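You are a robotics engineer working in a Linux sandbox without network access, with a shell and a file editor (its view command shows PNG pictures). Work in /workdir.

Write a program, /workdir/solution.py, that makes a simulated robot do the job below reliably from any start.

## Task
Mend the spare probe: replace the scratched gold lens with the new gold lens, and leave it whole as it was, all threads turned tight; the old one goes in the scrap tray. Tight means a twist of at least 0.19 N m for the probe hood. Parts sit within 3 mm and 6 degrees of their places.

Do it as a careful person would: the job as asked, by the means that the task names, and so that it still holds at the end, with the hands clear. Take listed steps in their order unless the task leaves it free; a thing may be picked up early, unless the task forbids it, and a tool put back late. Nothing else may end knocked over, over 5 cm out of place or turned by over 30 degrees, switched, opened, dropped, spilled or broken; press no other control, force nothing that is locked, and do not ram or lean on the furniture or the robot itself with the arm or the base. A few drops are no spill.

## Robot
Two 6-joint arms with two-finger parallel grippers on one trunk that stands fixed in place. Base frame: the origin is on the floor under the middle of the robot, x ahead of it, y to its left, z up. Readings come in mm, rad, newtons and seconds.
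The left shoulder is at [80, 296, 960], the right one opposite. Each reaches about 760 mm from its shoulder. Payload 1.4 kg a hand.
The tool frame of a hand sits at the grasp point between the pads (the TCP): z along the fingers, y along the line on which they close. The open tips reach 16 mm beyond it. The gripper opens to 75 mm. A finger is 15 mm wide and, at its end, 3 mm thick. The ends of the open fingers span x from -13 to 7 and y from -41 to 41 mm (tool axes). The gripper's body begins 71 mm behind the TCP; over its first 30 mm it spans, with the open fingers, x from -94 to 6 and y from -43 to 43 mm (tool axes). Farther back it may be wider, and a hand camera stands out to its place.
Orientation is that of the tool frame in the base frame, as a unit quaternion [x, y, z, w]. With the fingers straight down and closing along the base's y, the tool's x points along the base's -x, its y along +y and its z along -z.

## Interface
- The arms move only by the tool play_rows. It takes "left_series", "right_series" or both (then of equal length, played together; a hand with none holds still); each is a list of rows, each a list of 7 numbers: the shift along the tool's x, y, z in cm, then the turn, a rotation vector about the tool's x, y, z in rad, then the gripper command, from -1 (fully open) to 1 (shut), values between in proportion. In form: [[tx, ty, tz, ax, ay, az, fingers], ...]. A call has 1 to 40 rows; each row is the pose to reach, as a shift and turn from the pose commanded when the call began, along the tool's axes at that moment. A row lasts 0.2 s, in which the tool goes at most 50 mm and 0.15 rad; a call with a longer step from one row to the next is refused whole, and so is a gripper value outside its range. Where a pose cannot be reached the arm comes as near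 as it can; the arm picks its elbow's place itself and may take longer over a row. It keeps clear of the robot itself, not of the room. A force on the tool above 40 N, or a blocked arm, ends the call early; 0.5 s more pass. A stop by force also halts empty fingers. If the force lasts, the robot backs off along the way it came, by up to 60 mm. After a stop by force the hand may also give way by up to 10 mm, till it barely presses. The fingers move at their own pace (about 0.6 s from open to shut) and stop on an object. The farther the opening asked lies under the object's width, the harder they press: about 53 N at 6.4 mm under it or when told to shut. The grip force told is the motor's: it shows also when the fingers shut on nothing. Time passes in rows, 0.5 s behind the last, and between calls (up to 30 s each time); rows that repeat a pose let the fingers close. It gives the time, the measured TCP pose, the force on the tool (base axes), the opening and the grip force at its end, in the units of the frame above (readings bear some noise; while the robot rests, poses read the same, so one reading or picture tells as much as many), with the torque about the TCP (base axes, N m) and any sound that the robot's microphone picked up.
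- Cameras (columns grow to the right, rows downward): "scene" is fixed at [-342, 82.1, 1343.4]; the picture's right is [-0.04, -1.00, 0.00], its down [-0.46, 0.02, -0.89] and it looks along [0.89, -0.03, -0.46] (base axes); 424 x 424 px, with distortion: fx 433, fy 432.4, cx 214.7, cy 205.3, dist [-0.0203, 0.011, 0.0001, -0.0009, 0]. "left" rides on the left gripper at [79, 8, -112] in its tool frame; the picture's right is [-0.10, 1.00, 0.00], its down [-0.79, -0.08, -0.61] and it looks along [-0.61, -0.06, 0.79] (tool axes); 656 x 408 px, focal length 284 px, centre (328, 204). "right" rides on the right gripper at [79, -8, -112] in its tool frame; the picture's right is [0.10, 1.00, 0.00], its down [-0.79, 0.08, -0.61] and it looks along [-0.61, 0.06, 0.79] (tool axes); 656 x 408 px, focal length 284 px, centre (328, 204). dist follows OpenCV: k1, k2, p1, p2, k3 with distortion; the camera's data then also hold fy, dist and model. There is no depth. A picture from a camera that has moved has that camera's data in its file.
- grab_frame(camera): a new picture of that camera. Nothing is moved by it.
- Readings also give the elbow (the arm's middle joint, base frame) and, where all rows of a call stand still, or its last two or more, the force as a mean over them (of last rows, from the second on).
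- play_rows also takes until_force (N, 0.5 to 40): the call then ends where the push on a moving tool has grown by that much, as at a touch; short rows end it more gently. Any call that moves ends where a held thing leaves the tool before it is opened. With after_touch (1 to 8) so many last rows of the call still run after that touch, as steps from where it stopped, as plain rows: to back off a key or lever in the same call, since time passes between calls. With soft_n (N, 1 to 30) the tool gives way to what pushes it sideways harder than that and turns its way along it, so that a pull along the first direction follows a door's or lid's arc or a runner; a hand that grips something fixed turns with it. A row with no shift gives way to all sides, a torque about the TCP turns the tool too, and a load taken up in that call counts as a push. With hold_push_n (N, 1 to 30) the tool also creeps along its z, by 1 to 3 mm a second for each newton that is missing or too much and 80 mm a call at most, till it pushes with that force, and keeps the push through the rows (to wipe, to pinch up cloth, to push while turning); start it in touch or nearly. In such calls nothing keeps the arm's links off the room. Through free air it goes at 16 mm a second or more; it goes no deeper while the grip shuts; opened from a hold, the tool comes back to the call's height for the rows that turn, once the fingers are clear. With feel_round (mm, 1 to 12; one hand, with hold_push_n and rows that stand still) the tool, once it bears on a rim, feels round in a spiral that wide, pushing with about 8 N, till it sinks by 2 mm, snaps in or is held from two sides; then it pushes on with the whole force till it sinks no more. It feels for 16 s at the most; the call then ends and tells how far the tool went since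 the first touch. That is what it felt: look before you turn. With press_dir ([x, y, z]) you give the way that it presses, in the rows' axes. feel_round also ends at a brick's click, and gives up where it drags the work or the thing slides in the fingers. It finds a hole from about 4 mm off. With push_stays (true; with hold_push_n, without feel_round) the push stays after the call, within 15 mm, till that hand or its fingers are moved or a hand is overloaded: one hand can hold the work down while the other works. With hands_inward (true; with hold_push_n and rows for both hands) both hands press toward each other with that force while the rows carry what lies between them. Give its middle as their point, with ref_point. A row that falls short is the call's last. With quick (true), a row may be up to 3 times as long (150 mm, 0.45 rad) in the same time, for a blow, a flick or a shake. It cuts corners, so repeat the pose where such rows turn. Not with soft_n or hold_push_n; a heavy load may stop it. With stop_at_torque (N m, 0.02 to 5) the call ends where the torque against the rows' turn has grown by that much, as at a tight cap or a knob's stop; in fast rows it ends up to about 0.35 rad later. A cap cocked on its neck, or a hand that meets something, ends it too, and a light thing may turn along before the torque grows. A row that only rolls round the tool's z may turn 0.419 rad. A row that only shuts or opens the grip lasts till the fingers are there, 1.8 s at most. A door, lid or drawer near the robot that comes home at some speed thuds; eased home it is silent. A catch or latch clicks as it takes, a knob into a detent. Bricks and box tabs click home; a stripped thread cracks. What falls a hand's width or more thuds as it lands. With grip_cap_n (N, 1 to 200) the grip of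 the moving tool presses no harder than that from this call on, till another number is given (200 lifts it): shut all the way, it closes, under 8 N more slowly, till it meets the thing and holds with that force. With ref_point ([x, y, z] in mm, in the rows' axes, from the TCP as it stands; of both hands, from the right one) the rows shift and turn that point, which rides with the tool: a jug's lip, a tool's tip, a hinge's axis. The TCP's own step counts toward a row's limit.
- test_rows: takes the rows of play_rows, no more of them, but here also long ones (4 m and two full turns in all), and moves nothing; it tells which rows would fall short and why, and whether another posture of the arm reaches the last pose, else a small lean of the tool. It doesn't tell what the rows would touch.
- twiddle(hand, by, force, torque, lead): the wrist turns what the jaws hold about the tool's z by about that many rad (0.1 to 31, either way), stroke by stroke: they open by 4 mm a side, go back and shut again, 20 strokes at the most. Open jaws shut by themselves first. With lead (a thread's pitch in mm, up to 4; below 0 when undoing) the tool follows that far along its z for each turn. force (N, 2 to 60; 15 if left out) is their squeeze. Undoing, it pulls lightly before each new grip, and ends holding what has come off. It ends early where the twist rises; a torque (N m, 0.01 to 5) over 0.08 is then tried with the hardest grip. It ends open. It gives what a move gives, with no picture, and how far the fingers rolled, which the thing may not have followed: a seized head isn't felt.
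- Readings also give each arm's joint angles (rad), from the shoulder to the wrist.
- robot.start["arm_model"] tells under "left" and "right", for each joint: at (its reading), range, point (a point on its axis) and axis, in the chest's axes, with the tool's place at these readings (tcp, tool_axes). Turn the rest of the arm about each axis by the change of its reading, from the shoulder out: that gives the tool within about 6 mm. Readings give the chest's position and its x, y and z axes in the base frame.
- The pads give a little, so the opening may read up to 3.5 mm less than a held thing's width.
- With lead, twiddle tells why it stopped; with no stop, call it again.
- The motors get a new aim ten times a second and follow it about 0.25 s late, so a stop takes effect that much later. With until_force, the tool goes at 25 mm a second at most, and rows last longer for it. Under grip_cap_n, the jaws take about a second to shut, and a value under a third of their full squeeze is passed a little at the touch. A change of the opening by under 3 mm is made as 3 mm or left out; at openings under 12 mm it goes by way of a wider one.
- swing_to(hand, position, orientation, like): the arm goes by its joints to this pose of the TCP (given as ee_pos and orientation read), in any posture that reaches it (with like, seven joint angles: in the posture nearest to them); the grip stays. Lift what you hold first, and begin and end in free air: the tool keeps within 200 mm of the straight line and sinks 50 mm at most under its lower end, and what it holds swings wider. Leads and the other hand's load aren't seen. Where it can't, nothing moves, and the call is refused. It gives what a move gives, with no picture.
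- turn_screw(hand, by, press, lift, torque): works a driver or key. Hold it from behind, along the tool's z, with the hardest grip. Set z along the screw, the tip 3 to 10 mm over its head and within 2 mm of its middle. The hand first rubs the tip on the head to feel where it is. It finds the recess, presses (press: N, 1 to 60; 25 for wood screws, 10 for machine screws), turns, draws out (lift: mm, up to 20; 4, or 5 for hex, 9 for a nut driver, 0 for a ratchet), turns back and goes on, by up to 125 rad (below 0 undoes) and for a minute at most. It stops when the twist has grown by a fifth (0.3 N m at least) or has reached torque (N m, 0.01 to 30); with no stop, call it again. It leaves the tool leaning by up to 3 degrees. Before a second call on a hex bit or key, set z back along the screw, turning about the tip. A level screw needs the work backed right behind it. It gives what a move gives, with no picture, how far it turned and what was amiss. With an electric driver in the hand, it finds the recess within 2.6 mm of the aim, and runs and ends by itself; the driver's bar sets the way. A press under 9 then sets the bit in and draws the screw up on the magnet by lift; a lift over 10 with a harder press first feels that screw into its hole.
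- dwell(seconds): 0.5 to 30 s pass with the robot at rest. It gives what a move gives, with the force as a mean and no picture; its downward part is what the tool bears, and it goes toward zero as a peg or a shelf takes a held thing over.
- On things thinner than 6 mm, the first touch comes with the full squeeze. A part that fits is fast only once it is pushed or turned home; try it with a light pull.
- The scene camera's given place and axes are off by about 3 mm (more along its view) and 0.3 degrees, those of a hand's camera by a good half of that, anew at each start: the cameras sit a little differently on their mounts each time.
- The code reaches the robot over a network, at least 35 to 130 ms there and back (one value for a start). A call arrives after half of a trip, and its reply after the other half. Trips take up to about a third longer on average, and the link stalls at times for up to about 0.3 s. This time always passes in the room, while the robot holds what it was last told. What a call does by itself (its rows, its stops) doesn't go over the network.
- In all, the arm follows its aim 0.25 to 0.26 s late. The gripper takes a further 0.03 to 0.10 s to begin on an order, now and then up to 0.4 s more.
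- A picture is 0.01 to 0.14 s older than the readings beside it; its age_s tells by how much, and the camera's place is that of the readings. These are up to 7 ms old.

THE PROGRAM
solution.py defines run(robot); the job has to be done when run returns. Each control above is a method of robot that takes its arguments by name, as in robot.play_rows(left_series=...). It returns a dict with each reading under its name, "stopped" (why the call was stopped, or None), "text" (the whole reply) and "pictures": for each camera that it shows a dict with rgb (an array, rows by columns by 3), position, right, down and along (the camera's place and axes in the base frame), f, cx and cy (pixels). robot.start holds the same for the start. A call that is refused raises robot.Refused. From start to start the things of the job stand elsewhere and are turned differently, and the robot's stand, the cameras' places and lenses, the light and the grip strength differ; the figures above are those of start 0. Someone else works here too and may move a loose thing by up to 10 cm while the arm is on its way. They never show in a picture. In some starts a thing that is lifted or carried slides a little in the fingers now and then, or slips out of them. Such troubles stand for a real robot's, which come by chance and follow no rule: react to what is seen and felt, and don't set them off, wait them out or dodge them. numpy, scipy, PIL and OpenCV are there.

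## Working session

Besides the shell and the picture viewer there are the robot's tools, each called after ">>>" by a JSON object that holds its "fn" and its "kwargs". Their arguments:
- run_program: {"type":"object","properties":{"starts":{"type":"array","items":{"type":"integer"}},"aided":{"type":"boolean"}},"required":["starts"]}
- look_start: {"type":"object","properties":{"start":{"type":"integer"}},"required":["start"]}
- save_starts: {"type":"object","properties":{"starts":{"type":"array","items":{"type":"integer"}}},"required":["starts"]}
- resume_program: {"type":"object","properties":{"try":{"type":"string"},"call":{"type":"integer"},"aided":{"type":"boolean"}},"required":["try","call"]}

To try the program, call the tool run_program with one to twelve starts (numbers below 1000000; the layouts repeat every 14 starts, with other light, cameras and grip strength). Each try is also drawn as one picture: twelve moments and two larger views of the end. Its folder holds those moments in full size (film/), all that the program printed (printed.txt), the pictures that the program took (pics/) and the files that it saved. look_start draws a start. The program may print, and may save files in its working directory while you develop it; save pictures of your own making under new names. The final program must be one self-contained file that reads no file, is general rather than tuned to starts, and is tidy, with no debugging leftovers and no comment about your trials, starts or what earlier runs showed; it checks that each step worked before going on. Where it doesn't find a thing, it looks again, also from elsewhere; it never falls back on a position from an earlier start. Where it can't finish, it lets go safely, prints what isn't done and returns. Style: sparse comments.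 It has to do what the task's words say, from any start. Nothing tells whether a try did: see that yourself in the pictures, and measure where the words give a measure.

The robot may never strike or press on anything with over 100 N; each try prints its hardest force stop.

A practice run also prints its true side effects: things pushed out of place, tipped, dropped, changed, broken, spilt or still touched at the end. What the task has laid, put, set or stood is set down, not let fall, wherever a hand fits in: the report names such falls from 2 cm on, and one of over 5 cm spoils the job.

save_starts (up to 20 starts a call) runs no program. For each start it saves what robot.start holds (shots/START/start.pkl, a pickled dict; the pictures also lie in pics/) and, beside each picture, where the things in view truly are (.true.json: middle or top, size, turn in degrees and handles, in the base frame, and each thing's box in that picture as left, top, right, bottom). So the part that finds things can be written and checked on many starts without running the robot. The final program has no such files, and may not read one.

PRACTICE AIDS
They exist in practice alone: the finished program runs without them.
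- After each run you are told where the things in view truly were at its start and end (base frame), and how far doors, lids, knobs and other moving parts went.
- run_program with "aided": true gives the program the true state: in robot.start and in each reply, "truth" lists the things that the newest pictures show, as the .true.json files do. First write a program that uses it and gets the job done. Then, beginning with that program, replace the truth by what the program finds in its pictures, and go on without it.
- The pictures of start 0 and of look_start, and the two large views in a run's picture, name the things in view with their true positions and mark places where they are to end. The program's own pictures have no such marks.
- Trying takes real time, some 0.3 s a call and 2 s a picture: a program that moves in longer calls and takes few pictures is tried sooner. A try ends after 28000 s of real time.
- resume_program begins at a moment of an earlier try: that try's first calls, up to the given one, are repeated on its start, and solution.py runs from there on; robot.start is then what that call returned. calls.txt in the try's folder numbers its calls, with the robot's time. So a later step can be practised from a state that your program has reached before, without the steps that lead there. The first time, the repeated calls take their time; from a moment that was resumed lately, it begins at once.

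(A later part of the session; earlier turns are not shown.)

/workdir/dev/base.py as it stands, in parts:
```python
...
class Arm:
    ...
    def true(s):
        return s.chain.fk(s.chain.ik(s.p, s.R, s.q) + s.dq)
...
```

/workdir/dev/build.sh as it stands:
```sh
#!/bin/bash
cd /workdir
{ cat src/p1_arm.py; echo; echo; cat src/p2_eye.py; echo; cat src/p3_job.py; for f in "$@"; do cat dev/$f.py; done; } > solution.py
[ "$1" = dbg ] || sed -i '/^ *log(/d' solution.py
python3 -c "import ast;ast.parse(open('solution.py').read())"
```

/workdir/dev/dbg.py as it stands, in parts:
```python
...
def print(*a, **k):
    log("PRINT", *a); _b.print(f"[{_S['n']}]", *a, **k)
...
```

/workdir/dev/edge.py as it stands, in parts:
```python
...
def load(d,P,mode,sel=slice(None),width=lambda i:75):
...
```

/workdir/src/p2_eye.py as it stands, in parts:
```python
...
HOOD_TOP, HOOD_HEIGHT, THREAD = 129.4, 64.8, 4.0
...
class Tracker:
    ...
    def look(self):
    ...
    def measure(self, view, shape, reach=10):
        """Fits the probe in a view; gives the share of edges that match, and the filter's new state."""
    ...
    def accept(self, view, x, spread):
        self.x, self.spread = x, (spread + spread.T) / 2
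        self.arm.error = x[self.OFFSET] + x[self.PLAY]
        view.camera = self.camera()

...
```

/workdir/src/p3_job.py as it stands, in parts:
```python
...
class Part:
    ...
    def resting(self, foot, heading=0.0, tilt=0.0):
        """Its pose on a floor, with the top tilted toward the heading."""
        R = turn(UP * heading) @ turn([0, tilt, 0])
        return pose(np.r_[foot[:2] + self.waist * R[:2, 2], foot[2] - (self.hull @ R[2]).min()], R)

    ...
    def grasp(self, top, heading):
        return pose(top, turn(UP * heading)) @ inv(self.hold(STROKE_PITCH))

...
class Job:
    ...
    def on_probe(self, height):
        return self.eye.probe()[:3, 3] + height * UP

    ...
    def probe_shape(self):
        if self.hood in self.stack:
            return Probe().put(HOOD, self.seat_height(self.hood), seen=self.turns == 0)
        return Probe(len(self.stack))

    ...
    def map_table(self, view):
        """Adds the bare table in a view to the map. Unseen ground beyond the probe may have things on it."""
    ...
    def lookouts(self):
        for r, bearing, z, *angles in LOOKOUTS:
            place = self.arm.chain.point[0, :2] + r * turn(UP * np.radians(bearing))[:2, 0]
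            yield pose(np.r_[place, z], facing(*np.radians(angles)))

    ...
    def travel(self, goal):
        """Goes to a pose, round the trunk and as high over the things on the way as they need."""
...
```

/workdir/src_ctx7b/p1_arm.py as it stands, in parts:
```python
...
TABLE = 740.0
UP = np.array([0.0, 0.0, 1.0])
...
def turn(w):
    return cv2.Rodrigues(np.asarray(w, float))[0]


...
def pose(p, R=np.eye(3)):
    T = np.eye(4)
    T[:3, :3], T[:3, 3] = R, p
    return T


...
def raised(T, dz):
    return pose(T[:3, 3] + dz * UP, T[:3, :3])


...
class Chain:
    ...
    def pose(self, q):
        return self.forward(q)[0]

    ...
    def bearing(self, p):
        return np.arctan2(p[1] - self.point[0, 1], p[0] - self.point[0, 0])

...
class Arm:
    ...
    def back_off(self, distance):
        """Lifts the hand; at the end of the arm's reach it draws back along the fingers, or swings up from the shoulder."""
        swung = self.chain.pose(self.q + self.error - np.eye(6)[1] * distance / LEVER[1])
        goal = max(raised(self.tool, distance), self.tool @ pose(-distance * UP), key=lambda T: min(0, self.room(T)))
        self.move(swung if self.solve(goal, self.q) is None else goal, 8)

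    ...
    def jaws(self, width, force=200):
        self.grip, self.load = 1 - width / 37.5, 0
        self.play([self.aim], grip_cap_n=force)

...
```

View /workdir/view/m.png

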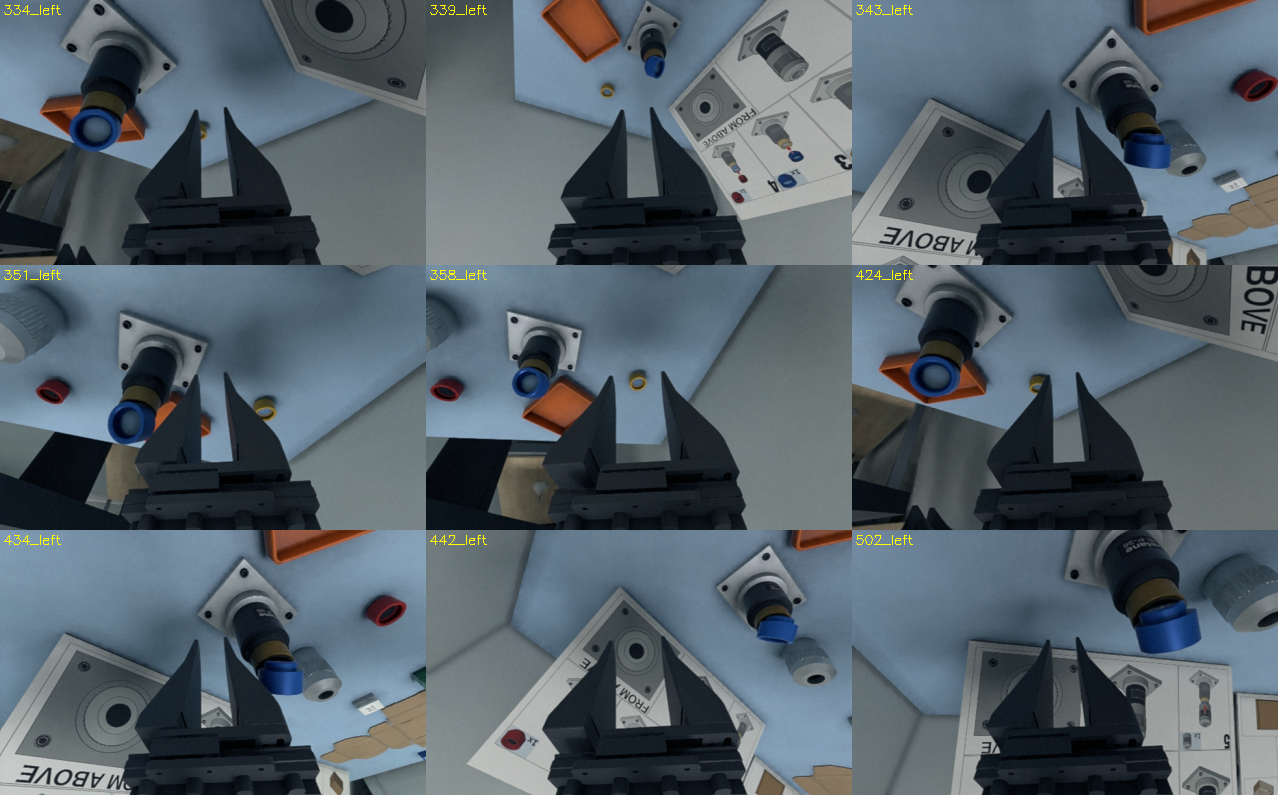

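```bash
cd /workdir; ls dev shots; cat dev/drop.py dev/dropnear.py dev/hooddrop.py; sed -n 200,232p runs/043_start310/calls.txt | tr '\n' ';'; echo; sed -n 296,316p runs/043_start310/calls.txt | tr '\n' ';'; echo;  sed -n 378,392p runs/043_start310/calls.txt | tr '\n' ';'; grep -n dwell runs/043_start300/calls.txt
```

```text
dev:
an1.py
an2.py
an3.py
an4.py
ba.py
base.py
build.sh
collect.py
dbg.py
drop.py
dropnear.py
e1.py
edge.py
ev.sh
final_v1.py
final_v2.py
final_views.py
geo.pkl
geo.py
holds.sh
hooddrop.py
kin.py
leaf.py
lg.sh
lib.py
mont.py
quick.py
sub.py
sweep.py
t_col.py
t_cover.py
t_edges.py
t_find.py
t_id.py
t_id2.py
t_id3.py
t_lean.py
t_reach.py
t_table.py
t_tips.py
t_tips2.py
t_top.py
trunk.py
ws.py

shots:
0
1
10
11
12
13
14
15
16
17
18
19
2
3
4
5
6
7
8
9


# ======================= DEV: lets a part fall on purpose, to practise the recovery
_sd = Job.set_down
_rng = [None]
DROP_PLAN = {}
def _drop(self, foot, anyhow=False):
    if _rng[0] is None:
        _rng[0] = np.random.default_rng(int(abs(self.eye.x[0] * 1000 + self.eye.x[1] * 77)))
    rng, part = _rng[0], self.held
    if part.name in DROPS and part.name not in DROP_PLAN and not toppled(self.arm.tool @ self.hold):
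        DROP_PLAN[part.name] = True
        for _ in range(200):
            f = foot + np.r_[rng.uniform(-70, 70, 2), 0]
            T = part.resting(f, self.arm.chain.bearing(f) + rng.choice([-1, 1]) * rng.uniform(1.0, 1.9), np.radians(rng.uniform(42, 54)))
            T = raised(T, rng.uniform(30, 70))
            cell = tuple(np.round((f[:2] - MAP_CORNER) / CELL).astype(int))
            edge = cv2.distanceTransform(cv2.morphologyEx(self.table, cv2.MORPH_CLOSE, np.ones((25, 25))), cv2.DIST_L2, 5) * CELL
            if edge[cell] > 80 and self.clearance(f[None]) > 45 and self.merit(part, T, self.hold) > 2: break
        else:
            log("no drop place"); return _sd(self, foot, anyhow)
        self.travel(self.carrying(T))
        log("DROP", part.name, f)
        self.arm.jaws(2 * part.radius + 20)
        self.robot.dwell(seconds=1.5)
        raise Trouble("DEV drop")
    return _sd(self, foot, anyhow)
Job.set_down = _drop
_ns = Job.next_step
def _n(self):
    s = _ns(self)
    return None if STOP_AT_FIT and s and s[0] == self.fit else s
Job.next_step = _n
DROPS, STOP_AT_FIT = ("red ring", "blue ring", "hood"), True


# ======================= DEV: lets a part fall on purpose, to practise the recovery
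_sd = Job.set_down
_rng = [None]
DROP_PLAN = {}
def _drop(self, foot, anyhow=False):
    if _rng[0] is None:
        _rng[0] = np.random.default_rng(int(abs(self.eye.x[0] * 1000 + self.eye.x[1] * 77)))
    rng, part = _rng[0], self.held
    if part.name in DROPS and part.name not in DROP_PLAN and not toppled(self.arm.tool @ self.hold):
        DROP_PLAN[part.name] = True
        for _ in range(1500):
            f = np.r_[rng.uniform(235, 320), rng.uniform(190, 300), TABLE]
            T = part.resting(f, self.arm.chain.bearing(f) + rng.choice([-1, 1]) * rng.uniform(0.6, 1.9), np.radians(rng.uniform(42, 54)))
            T = raised(T, rng.uniform(25, 40))
            cell = tuple(np.round((f[:2] - MAP_CORNER) / CELL).astype(int))
            edge = cv2.distanceTransform(cv2.morphologyEx(self.table, cv2.MORPH_CLOSE, np.ones((25, 25))), cv2.DIST_L2, 5) * CELL
            if self.clearance(f[None]) > 45 and self.merit(part, T, self.hold) > -2: break
        else:
            log("no drop place"); return _sd(self, foot, anyhow)
        self.travel(self.carrying(T))
        log("DROP", part.name, f)
        self.arm.jaws(2 * part.radius + 20)
        self.robot.dwell(seconds=1.5)
        raise Trouble("DEV drop")
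    return _sd(self, foot, anyhow)
Job.set_down = _drop
_ns = Job.next_step
def _n(self):
    s = _ns(self)
    return None if STOP_AT_FIT and s and s[0] == self.fit else s
Job.next_step = _n
DROPS, STOP_AT_FIT = ("red ring", "hood"), True


# ======================= DEV: the hood falls on the probe once while lifted and once while put back
_lu = Job.line_up
_done = set()
def _line(self, above, heading, within, aside=0):
    _lu(self, above, heading, within, aside)
    if self.held is self.hood and "in" not in _done and above > 50:
        _done.add("in")
        h = 20 + (int(self.eye.x[0] * 100) % 3) * 19
        _lu(self, h, heading, within, aside)
        log("DROP hood at", h); self.arm.jaws(66); self.robot.dwell(seconds=1.5)
        raise Trouble("DEV drop")
Job.line_up = _line
_gl = Arm.glide
def _glide(self, goal, step, push=4.5):
    job = _S["job"]
    if job.held is job.hood and step == 7 and "out" not in _done:
        _done.add("out")
        _gl(self, raised(goal, -25), step, push)
        log("DROP hood out"); self.jaws(66); self.robot.dwell(seconds=1.5)
        raise Trouble("DEV drop")
    return _gl(self, goal, step, push)
Arm.glide = _glide
200 393.6 s play_rows;201 395.2 s play_rows;202 396.7 s play_rows;203 398.5 s play_rows;204 398.6 s grab_frame;205 400.2 s play_rows;206 400.2 s grab_frame;207 401.9 s play_rows;208 403.4 s play_rows;209 404.4 s play_rows;210 406.6 s play_rows;211 408.1 s play_rows;212 409.7 s play_rows;213 411.3 s play_rows;214 413.1 s play_rows;215 413.1 s grab_frame;216 415.1 s play_rows;217 417.1 s dwell;218 418.1 s play_rows;219 420.7 s play_rows;220 420.8 s grab_frame;221 422.0 s play_rows;222 426.8 s play_rows;223 426.9 s grab_frame;224 435.0 s play_rows;225 435.1 s grab_frame;226 436.0 s play_rows;227 440.6 s play_rows;228 440.6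 s grab_frame;229 443.5 s play_rows;230 443.6 s grab_frame;231 444.6 s play_rows;232 450.3 s play_rows;
296 588.8 s play_rows;297 588.9 s grab_frame;298 589.9 s play_rows;299 594.8 s play_rows;300 597.2 s play_rows;301 597.3 s grab_frame;302 599.9 s play_rows;303 601.5 s play_rows;304 603.0 s play_rows;305 604.6 s play_rows;306 613.2 s play_rows;307 616.1 s play_rows;308 616.1 s grab_frame;309 618.6 s play_rows;310 620.6 s play_rows;311 622.7 s dwell;312 623.6 s play_rows;313 624.6 s play_rows;314 627.6 s play_rows;315 627.7 s grab_frame;316 628.9 s play_rows;
378 765.0 s play_rows;379 766.6 s play_rows;380 768.2 s play_rows;381 769.8 s play_rows;382 774.1 s play_rows;383 774.2 s grab_frame;384 775.2 s play_rows;385 780.1 s play_rows;386 782.8 s play_rows;387 782.9 s grab_frame;388 785.5 s play_rows;389 787.1 s play_rows;390 789.0 s play_rows;391 791.0 s dwell;392 792.0 s play_rows;255:255 475.9 s dwell
```

>>> {"fn": "save_starts", "kwargs": {"starts": [300,310]}}

```text
shots/300: start.pkl, pics/000_scene.true.json, pics/000_right.true.json, pics/000_left.true.json
shots/310: start.pkl, pics/000_scene.true.json, pics/000_right.true.json, pics/000_left.true.json
```

```bash
cd /workdir; grep -l "slipped\|not seen in the fingers" runs/*/printed.txt | while read f; do d=$(dirname $f); echo "== $d: $(grep -c . $f) lines; $(grep -c slipped $f) slips; $(tail -1 $f | cut -c1-90)"; done; sed -n 245,258p runs/043_start300/calls.txt | tr '\n' ';'; cat shots/310/pics/000_scene.true.json | head -c 2500
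```

```text
== runs/016_start10: 1 lines; 1 slips; [226] blue ring: it slipped out of the fingers
== runs/017_start101: 11 lines; 3 slips; [503] Stopped: gave up on the new lens. Not done: fit the new lens; put the other rings ba
== runs/017_start102: 1 lines; 1 slips; [133] hood: it slipped out of the fingers
== runs/018_start101: 1 lines; 1 slips; [404] Mishap: it slipped out of the fingers.
== runs/019_start0: 11 lines; 0 slips; [393] Stopped: the same step keeps failing. Not done: the scratched lens is not in the tra
== runs/020_start7: 1 lines; 1 slips; trouble red ring it slipped out of the fingers
== runs/021_start10: 4 lines; 2 slips; [288] Mishap: it slipped out of the fingers.
== runs/022_start12: 4 lines; 0 slips; [324] Mishap: DEV drop.
== runs/023_start0: 1 lines; 1 slips; [218] Mishap: it slipped out of the fingers.
== runs/023_start6: 9 lines; 8 slips; [248] Stopped: the same step keeps failing. Not done: the scratched lens is not in the tra
== runs/031_start213: 5 lines; 1 slips; [543] Stopped: the same step keeps failing. Not done: the hood is not on the probe; the ho
== runs/031_start214: 2 lines; 1 slips; [491] Mishap: it slipped out of the fingers.
== runs/033_start225: 1 lines; 1 slips; [351] Mishap: it slipped out of the fingers.
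== runs/038_start249: 2 lines; 1 slips; [252] Mishap: DEV drop.
== runs/040_start247: 4 lines; 1 slips; [390] Mishap: DEV drop.
== runs/040_start248: 10 lines; 1 slips; [409] Stopped: the same step keeps failing. Not done: the scratched lens is not in the tra
== runs/040_start252: 4 lines; 1 slips; [322] Mishap: DEV drop.
== runs/041_start256: 13 lines; 2 slips; [588] Stopped: the same step keeps failing. Not done: the scratched lens is not in the tra
== runs/042_start261: 1 lines; 1 slips; [484] Mishap: it slipped out of the fingers.
== runs/042_start267: 2 lines; 2 slips; [287] Mishap: it slipped out of the fingers.
== runs/042_start268: 2 lines; 0 slips; [331] Mishap: the new lens is not seen in the fingers.
== runs/043_start300: 5 lines; 1 slips; Stopped: the same step keeps failing. Not done: the blue ring is not on the probe; the red
== runs/043_start308: 1 lines; 1 slips; Mishap: it slipped out of the fingers.
== runs/043_start310: 5 lines; 1 slips; Stopped: the same step keeps failing. Not done: the blue ring is not on the probe; the red
== runs/043_start311: 1 lines; 1 slips; Mishap: it slipped out of the fingers.
245 458.5 s play_rows;246 460.4 s play_rows;247 462.0 s play_rows;248 463.6 s play_rows;249 465.1 s play_rows;250 466.7 s play_rows;251 468.4 s play_rows;252 468.5 s grab_frame;253 470.3 s play_rows;254 473.9 s play_rows;255 475.9 s dwell;256 476.9 s play_rows;257 479.4 s play_rows;258 479.5 s grab_frame;{"time_s": 0.0, "things": [{"name": "gold lens", "centre": [598.0, 104.0, 750.0], "size": [30.0, 30.0, 21.0], "yaw": -25.0, "tilt": 0, "foot_top_z": [740.0, 761.0], "box": [188, 245, 199, 256]}, {"name": "probe hood", "centre": [513.0, 230.0, 837.0], "size": [44.0, 44.0, 65.0], "yaw": -45.0, "tilt": 0, "foot_top_z": [805.0, 869.0], "box": [153, 225, 174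, 258]}, {"name": "scrap tray", "top": [458.0, 127.0, 743.0], "size": [92.0, 76.0], "yaw": 12.0}, {"name": "sphere case", "centre": [202.0, 385.0, 752.0], "size": [36.0, 36.0, 24.0], "yaw": -47.0, "tilt": 0, "foot_top_z": [740.0, 764.0]}, {"name": "optical flat case", "centre": [272.0, 456.0, 749.0], "size": [42.0, 36.0, 18.0], "yaw": -47.0, "tilt": 0, "foot_top_z": [740.0, 758.0], "box": [89, 359, 124, 389]}, {"name": "brown mailer right inner wall", "centre": [164.0, 487.0, 741.0], "handles": [[178.0, 472.0, 741.0]], "moves": "turns", "axis": [-0.71, -0.71, 0.0], "pivot": [144.0, 507.0, 741.0], "now": 0.0, "shut_open": [90.0, 0.0], "box": [80, 413, 157, 427]}, {"name": "scrap tray", "centre": [458.0, 127.0, 752.0], "size": [100.0, 85.0, 24.0], "yaw": 12.0, "tilt": 0, "foot_top_z": [740.0, 764.0], "box": [188, 257, 239, 290]}, {"name": "leaflet", "centre": [629.0, 441.0, 873.0], "size": [420.0, 193.0, 265.0], "yaw": -45.0, "tilt": 0, "foot_top_z": [740.0, 1005.0], "box": [-8, 150, 132, 347]}]}
```

```bash
cd /workdir; cp -r src src_ctx8a; python3 - <<'E'
import pickle,numpy as np
for s in (300,310):
    st=pickle.load(open(f'shots/{s}/start.pkl','rb'))
    print(st.keys())
    keep={k:st[k] for k in ('arm_model','chest position')}
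    def plain(x):
        if isinstance(x,dict): return {k:plain(v) for k,v in x.items()}
        if isinstance(x,(list,tuple,np.ndarray)): return [plain(v) for v in x]
        return x.item() if isinstance(x,np.generic) else x
    import json
    T={t['name']:t for t in json.load(open(f'shots/{s}/pics/000_scene.true.json'))['things'] if 'centre' in t}
    for c in ('left','right'):
        T.update({t['name']:t for t in json.load(open(f'shots/{s}/pics/000_{c}.true.json'))['things'] if 'centre' in t})
    print({k:(v['centre'],v.get('yaw')) for k,v in T.items()})
    open(f'dev/r{s}.py','w').write(f"\nMODEL = {plain(keep)!r}\n")
E
cat >> dev/r310.py <<'E'
STATE = dict(probe=(513, 230, -45), tray=(458, 127, 12), stack=["scratched lens"], lost="blue ring",
             loose={"new lens": (598, 104), "hood": (431, 316), "red ring": (360, 245)})
E
cat > dev/resume.py <<'E'

# ======================= DEV: rebuilds the job's state for a resumed try
_run2 = run
def run(robot):
    for k, v in MODEL.items():
        if k not in robot.start: robot.start[k] = v
    _run2(robot)
def _survey(self):
    P = {p.name: p for p in self.parts}
    self.stack, self.stack_read, self.turns = [P[n] for n in STATE["stack"]], True, THREAD + 0.4
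    for n, xy in STATE["loose"].items(): P[n].at = P[n].resting(np.r_[xy, TABLE]); P[n].put = True
    x, y, a = STATE["tray"]; self.tray = pose([x, y, TABLE], turn(UP * np.radians(a)))
    x, y, a = STATE["probe"]; self.eye.x = self.eye.x.copy(); self.eye.x[:3] = x, y, np.radians(a)
    self.eye.spread = self.eye.spread.copy(); self.eye.spread[0, 0] = self.eye.spread[1, 1] = 4; self.eye.spread[2, 2] = 0.002
    self.arm.jaws(50); self.arm.back_off(55); self.probe_known = True
    here, views = self.arm.tool, []
    self.arm.jaws(20)
    top = self.on_probe(HOOD_TOP); b = self.arm.chain.bearing(top)
    for goal in list(self.lookouts())[:4] + [self.hood.grasp(top + 50 * UP, b + s) for s in (-0.6, 0.6, 0)]:
        self.travel(goal); view = self.eye.look()
        score, x, spread = self.eye.measure(view, self.probe_shape(), 28); log("resume measure", score)
        if score > 0.55: self.eye.accept(view, x, spread)
        views.append(view)
    for view in map(self.eye.recall, views[:4]): self.map_table(view)
    self.travel(raised(here, -30)); self.doubt = P[STATE["lost"]]
Job.survey = _survey
Job.move_right_arm_aside = lambda self: None
E
dev/build.sh dbg r310 resume
```

```text
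dict_keys(['stopped', 'text', 't', 'left_ee_pos', 'left_orientation', 'left_ft_force', 'left_ft_torque', 'left_gripper_width', 'left_grasp_force', 'left_joint angles', 'left_elbow', 'right_ee_pos', 'right_orientation', 'right_ft_force', 'right_ft_torque', 'right_gripper_width', 'right_grasp_force', 'right_joint angles', 'right_elbow', 'chest position', 'chest axes', 'pictures', 'arm_model'])
{'gold lens': ([563.0, 77.0, 750.0], -58.0), 'red stop ring': ([513.0, 159.0, 849.0], -45.0), 'probe hood': ([513.0, 159.0, 837.0], -45.0), 'scrap tray': ([514.0, -56.0, 752.0], -112.0), 'sphere case': ([202.0, 315.0, 752.0], -47.0), 'optical flat case': ([272.0, 385.0, 749.0], -47.0), 'brown mailer right inner wall': ([164.0, 416.0, 741.0], None), 'leaflet': ([620.0, 306.0, 873.0], -47.0)}
dict_keys(['stopped', 'text', 't', 'left_ee_pos', 'left_orientation', 'left_ft_force', 'left_ft_torque', 'left_gripper_width', 'left_grasp_force', 'left_joint angles', 'left_elbow', 'right_ee_pos', 'right_orientation', 'right_ft_force', 'right_ft_torque', 'right_gripper_width', 'right_grasp_force', 'right_joint angles', 'right_elbow', 'chest position', 'chest axes', 'pictures', 'arm_model'])
{'gold lens': ([598.0, 104.0, 750.0], -25.0), 'probe hood': ([513.0, 230.0, 837.0], -45.0), 'sphere case': ([202.0, 385.0, 752.0], -47.0), 'optical flat case': ([272.0, 456.0, 749.0], -47.0), 'brown mailer right inner wall': ([164.0, 487.0, 741.0], None), 'scrap tray': ([458.0, 127.0, 752.0], 12.0), 'leaflet': ([629.0, 441.0, 873.0], -45.0)}
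```

```bash
cd /workdir; cat > solution.py <<'E'
def run(robot):
    s = robot.start
    print(list(s.keys()))
    print(s["text"][:700])
E
```

```text
(no output)
```

>>> {"fn": "resume_program", "kwargs": {"try": "043_start310", "call": 310, "aided": true}}

```text
start 310: the program ran to its end; ended at 621 s after 0 calls; force stops 0; side effects: none; picture: runs/045_start310/film.png
truly, at the start (base frame, mm): gold lens middle [598.0, 104.0, 750.0], turned -25.0 degrees; probe hood middle [513.0, 230.0, 837.0], turned -45.0 degrees; scrap tray top [458.0, 127.0, 743.0], turned 12.0 degrees; sphere case middle [202.0, 385.0, 752.0], turned -47.0 degrees; optical flat case middle [272.0, 456.0, 749.0], turned -47.0 degrees; brown mailer right inner wall middle [164.0, 487.0, 741.0], turned to 0.0 degrees (shut 90.0, open 0.0); scrap tray middle [458.0, 127.0, 752.0], turned 12.0 degrees; leaflet middle [629.0, 441.0, 873.0], turned -45.0 degrees
truly, at the end (base frame, mm): gold lens middle [598.0, 104.0, 750.0], turned -25.0 degrees; blue lens middle [512.0, 228.0, 839.0], turned -63.0 degrees; red stop ring middle [360.0, 245.0, 750.0], turned -50.0 degrees; probe hood middle [431.0, 316.0, 772.0], turned 153.0 degrees; scratched gold lens middle [513.0, 230.0, 819.0], turned -43.0 degrees; scrap tray top [458.0, 127.0, 743.0], turned 12.0 degrees; scrap tray middle [458.0, 127.0, 752.0], turned 12.0 degrees; leaflet middle [629.0, 441.0, 873.0], turned -45.0 degrees; optical flat case middle [272.0, 456.0, 749.0], turned -47.0 degrees
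truly, parts that move: brown mailer right inner wall turns from 90 (shut) to 0 (open) degrees: 0 at the start, 0 to 0 on the way, 0 at the end; brown mailer right lid wing turns from 90 (shut) to 0 (open) degrees: 0 at the start, 0 to 0 on the way, 0 at the end
['stopped', 'text', 't', 'left_ee_pos', 'left_orientation', 'left_ft_force', 'left_mean force', 'left_ft_torque', 'left_gripper_width', 'left_grasp_force', 'left_joint angles', 'left_elbow', 'right_ee_pos', 'right_orientation', 'right_ft_force', 'right_mean force', 'right_ft_torque', 'right_gripper_width', 'right_grasp_force', 'right_joint angles', 'right_elbow', "left joints allow a turn about the tool's z of", 'chest position', 'chest axes', 'stops so far', 'stopped in row 5 (left hand)', 'truth', 'pictures', 'arm_model']
t: 620.6
left_ee_pos: [613.3, 209.7, 849.0]
left_orientation: [0.811, 0.576, 0.024, 0.098]
left_ft_force: [5.3, -0.8, 0.4]
left_mean force: [-30.38, 6.0, -9.67]
left_ft_torque: [0.04, 0.07, 0.05]
left_gripper_width: 20.0
left_grasp_force: 0.1
left_joint angles: [0.211, 1.145, 0.0, 0.59, 1.229, 1.473, -1.686]
left_elbow: [315.1, 246.0, 1069.1]
right_ee_pos: [301.1, -246.6, 882.4]
right_orientation: [-0.002, 1.0, 0.0, 0.008]
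right_ft_force: [-1.0, 0.1, 0.2]
right_mean force: [0.23, 0.16, -0.09]
right_ft_torque: [0.02, -0.01, -0.01]
right_gripper_width: 74.9
right_grasp_force: 0.0
right_joint angles: [0.187, 0.129, 0.0, 2.082, 0.915, 1.574, 0.183]
right_elbow: [113.0, -290.1, 1222.0]
left joint
```

>>> {"fn": "resume_program", "kwargs": {"try": "043_start310", "call": 457, "aided": true}}

```text
start 310: the program ran to its end; ended at 937 s after 0 calls; force stops 2, the hardest at 40 N; side effects: none; picture: runs/046_start310/film.png
truly, at the start (base frame, mm): gold lens middle [598.0, 104.0, 750.0], turned -25.0 degrees; probe hood middle [513.0, 230.0, 837.0], turned -45.0 degrees; scrap tray top [458.0, 127.0, 743.0], turned 12.0 degrees; sphere case middle [202.0, 385.0, 752.0], turned -47.0 degrees; optical flat case middle [272.0, 456.0, 749.0], turned -47.0 degrees; brown mailer right inner wall middle [164.0, 487.0, 741.0], turned to 0.0 degrees (shut 90.0, open 0.0); scrap tray middle [458.0, 127.0, 752.0], turned 12.0 degrees; leaflet middle [629.0, 441.0, 873.0], turned -45.0 degrees
truly, at the end (base frame, mm): gold lens middle [598.0, 104.0, 750.0], turned -25.0 degrees; blue lens middle [512.0, 228.0, 839.0], turned -63.0 degrees; red stop ring middle [360.0, 245.0, 750.0], turned -50.0 degrees; probe hood middle [431.0, 316.0, 772.0], turned 153.0 degrees; scratched gold lens middle [513.0, 230.0, 819.0], turned -43.0 degrees; scrap tray top [458.0, 127.0, 743.0], turned 12.0 degrees; scrap tray middle [458.0, 127.0, 752.0], turned 12.0 degrees; leaflet middle [629.0, 441.0, 873.0], turned -45.0 degrees; optical flat case middle [272.0, 456.0, 749.0], turned -47.0 degrees
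truly, parts that move: brown mailer right inner wall turns from 90 (shut) to 0 (open) degrees: 0 at the start, 0 to 0 on the way, 0 at the end
['stopped', 'text', 't', 'left_ee_pos', 'left_orientation', 'left_ft_force', 'left_ft_torque', 'left_gripper_width', 'left_grasp_force', 'left_joint angles', 'left_elbow', 'right_ee_pos', 'right_orientation', 'right_ft_force', 'right_ft_torque', 'right_gripper_width', 'right_grasp_force', 'right_joint angles', 'right_elbow', "left joints allow a turn about the tool's z of", 'chest position', 'chest axes', 'stops so far', 'stopped in row 27 (left hand)', 'truth', 'pictures', 'arm_model']
t: 937.1
left_ee_pos: [585.9, 245.5, 829.7]
left_orientation: [0.486, 0.863, -0.068, 0.119]
left_ft_force: [2.3, 0.2, -1.3]
left_ft_torque: [-0.02, 0.04, -0.04]
left_gripper_width: 20.0
left_grasp_force: 0.1
left_joint angles: [0.099, 1.173, 0.0, 0.59, 1.215, 1.353, -0.908]
left_elbow: [322.1, 274.2, 1062.1]
right_ee_pos: [301.1, -246.5, 882.4]
right_orientation: [-0.002, 1.0, 0.0, 0.008]
right_ft_force: [0.3, 0.1, 0.3]
right_ft_torque: [-0.04, 0.0, 0.01]
right_gripper_width: 74.9
right_grasp_force: 0.1
right_joint angles: [0.187, 0.129, 0.0, 2.082, 0.915, 1.574, 0.183]
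right_elbow: [113.0, -290.1, 1222.0]
left joints allow a turn about the tool's z of: [1.047, -0.175]
chest position: [0.1,
```

```bash
cd /workdir; cp dev/final_v2.py solution.py; ls runs | tail -3
```

```text
043_start311
045_start310
046_start310
```

```bash
cd /workdir; python3 - <<'E'
import pickle,glob,numpy as np
np.set_printoptions(precision=3,suppress=True,linewidth=200)
st=pickle.load(open('shots/310/start.pkl','rb')); print(np.array(st['arm_model']['left']['range']))
rows=[]
for f in glob.glob('runs/0[34]*/plays.pkl'):
    for p in pickle.load(open(f,'rb')):
        if p['qr'][2]<0.66: rows.append((p['qr'][2],p['aims'][-1][2],f[5:17],p['n'],p['qr'],np.array(p['F']),p['who'][:3]))
rows.sort(key=lambda r:r[0]); print(len(rows))
for r in rows[:14]+rows[14::25]: print(round(r[0],3),round(r[1],3),*r[2:])
E
grep -h "STOP" runs/0[34]*/log.txt | cut -c1-260 | sed 's/t: .*left_ee/ee/' | awk '{print substr($0,15,150)}' | sort | uniq -c | sort -rn | head -20
```

```text
[[-2.583  3.019]
 [-1.536  2.059]
 [ 0.     0.   ]
 [ 0.035  3.054]
 [-1.536  1.536]
 [ 0.035  3.107]
 [-2.059  2.059]]
181
0.353 0.39 040_start251 489 [ 0.792  1.241  0.353  1.515  2.471 -1.347] [ 0.6 -0.6 -0.2] ['relax', 'let_go', 'g']
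0.353 0.39 040_start251 490 [ 0.792  1.241  0.353  1.515  2.471 -1.347] [0.  0.2 0.3] ['jaws', 'let_go', 'g']
0.353 0.361 040_start251 491 [ 0.792  1.241  0.353  1.515  2.471 -1.347] [ 0.8 -0.2  0.2] ['relax', 'let_go', 'g']
0.353 0.353 040_start251 492 [ 0.792  1.241  0.353  1.515  2.471 -1.347] [ 0.6 -0.2 -0.8] ['jaws', 'let_go', 'g']
0.382 0.42 040_start251 487 [ 0.792  1.239  0.382  1.515  2.47  -1.347] [0.8 0.6 0. ] ['relax', 'let_go', 'g']
0.382 0.42 040_start251 488 [ 0.792  1.239  0.382  1.515  2.47  -1.347] [ 0.3 -0.1  0.1] ['jaws', 'let_go', 'g']
0.412 0.455 040_start251 485 [ 0.792  1.239  0.412  1.517  2.47  -1.347] [-1.2  3.1 -0.4] ['relax', 'let_go', 'g']
0.412 0.455 040_start251 486 [ 0.792  1.239  0.412  1.517  2.47  -1.347] [-2.6  3.1 -0.1] ['jaws', 'let_go', 'g']
0.438 0.417 042_start265 657 [ 0.403  1.098  0.438  1.513  1.306 -1.578] [-2.5  0.8 -0.3] ['follow', 'move', 'back_off']
0.438 0.417 042_start265 659 [ 0.403  1.098  0.438  1.513  1.306 -1.578] [-3.2  0.4 -0.7] ['jaws', 'reach_hood', 'unscrew']
0.438 0.518 040_start251 483 [ 0.792  1.237  0.438  1.517  2.47  -1.349] [-0.3  2.   0.3] ['relax', 'let_go', 'g']
0.443 0.44 039_start242 165 [ 0.185  1.107  0.443  1.515  1.517 -1.183] [-2.7  0.   0.9] ['creep', 'settle', 'travel']
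0.445 0.448 039_start242 164 [ 0.185  1.105  0.445  1.513  1.518 -1.183] [-1.6  0.6  0.5] ['creep', 'settle', 'travel']
0.447 0.518 040_start251 484 [ 0.792  1.237  0.447  1.513  2.47  -1.349] [ 2.1 -1.5  0.8] ['jaws', 'let_go', 'g']
0.449 0.5 032_start214 312 [0.407 1.239 0.449 1.058 2.059 0.764] [-2.1  0.8 -0.7] ['follow', 'move', 'back_off']
0.536 0.365 041_start256 509 [0.358 1.121 0.536 1.424 1.89  1.234] [-6.6  2.1 -1.6] ['follow', 'travel', 'close_looks']
0.579 0.544 033_start229 288 [ 0.38   1.271  0.579  1.033  1.23  -0.822] [ 0.  -0.5 -1.8] ['jaws', 'pick', 'take']
0.599 0.624 042_start265 14 [0.464 0.984 0.599 1.424 1.829 1.044] [ 0.3  0.6 -0.3] ['follow', 'travel', 'survey']
0.618 0.697 038_start249 318 [0.492 1.011 0.618 1.22  1.768 1.03 ] [-6.3  2.2 -1.2] ['follow', 'move', 'back_off']
0.635 0.512 041_start256 502 [ 0.29   1.108  0.635  1.452  1.319 -1.253] [ 0.8 -0.4  0.8] ['jaws', 'close_looks', 'identify']
0.649 0.65 041_start251 304 [0.604 1.328 0.649 0.471 1.99  0.414] [-3.   2.2  1.4] ['creep', 'glide', 'lower']
      1 STOP play_rows stopped in row 9 (left hand): the held thing left the tool; the commanded pose is now the measured one | ee_pos: [495.3, 102.9, 883.5] 
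      1 STOP play_rows stopped in row 7 (left hand): the held thing left the tool; the commanded pose is now the measured one | ee_pos: [469.6, 354.6, 837.6] 
      1 STOP play_rows stopped in row 7 (left hand): the held thing left the tool; the commanded pose is now the measured one | ee_pos: [407.6, 113.9, 852.9] 
      1 STOP play_rows stopped in row 6 (left hand): the held thing left the tool; the commanded pose is now the measured one | ee_pos: [508.3, 163.7, 855.7] 
      1 STOP play_rows stopped in row 6 (left hand): the held thing left the tool; the commanded pose is now the measured one | ee_pos: [385.2, 117.5, 827.9] 
      1 STOP play_rows stopped in row 5 (left hand): the held thing left the tool; the commanded pose is now the measured one | ee_pos: [440.4, 162.1, 889.9] 
      1 STOP play_rows stopped in row 5 (left hand): the held thing left the tool; the commanded pose is now the measured one | ee_pos: [402.9, 117.7, 943.0] 
      1 STOP play_rows stopped in row 38 (left hand): the held thing left the tool; the commanded pose is now the measured one | ee_pos: [358.7, 205.6, 847.2]
      1 STOP play_rows stopped in row 29 (left hand): the held thing left the tool; the commanded pose is now the measured one | ee_pos: [344.7, 240.6, 815.7]
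      1 STOP play_rows stopped in row 21 (left hand): the arm was blocked; the commanded pose is now the measured one | ee_pos: [463.9, 292.9, 812.1] left_ori
      1 STOP play_rows stopped in row 19 (left hand): the held thing left the tool; the commanded pose is now the measured one | ee_pos: [381.7, 123.6, 831.2]
      1 STOP play_rows stopped in row 11 (left hand): the held thing left the tool; the commanded pose is now the measured one | ee_pos: [356.1, 88.1, 886.4] 
      1 STOP play_rows stopped in row 11 (left hand): the force on the tool passed its limit at 40 N (the readings are from after the stop); the commanded pos
      1 STOP play_rows stopped in row 10 (left hand): the held thing left the tool; the commanded pose is now the measured one | ee_pos: [355.9, 97.0, 876.4] 
      1 STOP play_rows None | ee_pos: [530.5, 46.5, 956.0] left_orientation: [0.786, 0.439, 0.422, -0.105] left_ft_force: [0.8, -0.2, 0.2] left_ft_torque: [-0
      1 STOP play_rows None | ee_pos: [401.6, -13.9, 833.9] left_orientation: [0.803, 0.569, 0.177, -0.008] left_ft_force: [-2.5, 5.2, 0.0] left_ft_torque: [-
      1 STOP play_rows None | ee_pos: [354.4, 20.5, 829.0] left_orientation: [0.838, 0.489, 0.193, -0.143] left_ft_force: [0.1, 2.2, -0.1] left_ft_torque: [-0
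      1 STOP play_rows None | ee_pos: [354.2, 21.2, 826.8] left_orientation: [0.838, 0.488, 0.194, -0.146] left_ft_force: [-1.6, 1.7, 1.5] left_ft_torque: [-0
      1 STOP play_rows None | ee_pos: [354.2, 21.1, 826.8] left_orientation: [0.838, 0.488, 0.194, -0.146] left_ft_force: [-0.7, 2.4, 1.0] left_ft_torque: [-0
      1 STOP play_rows None | ee_pos: [354.1, 21.1, 826.7] left_orientation: [0.838, 0.488, 0.194, -0.146] left_ft_force: [-0.9, 1.7, 0.7] left_ft_torque: [-0
```

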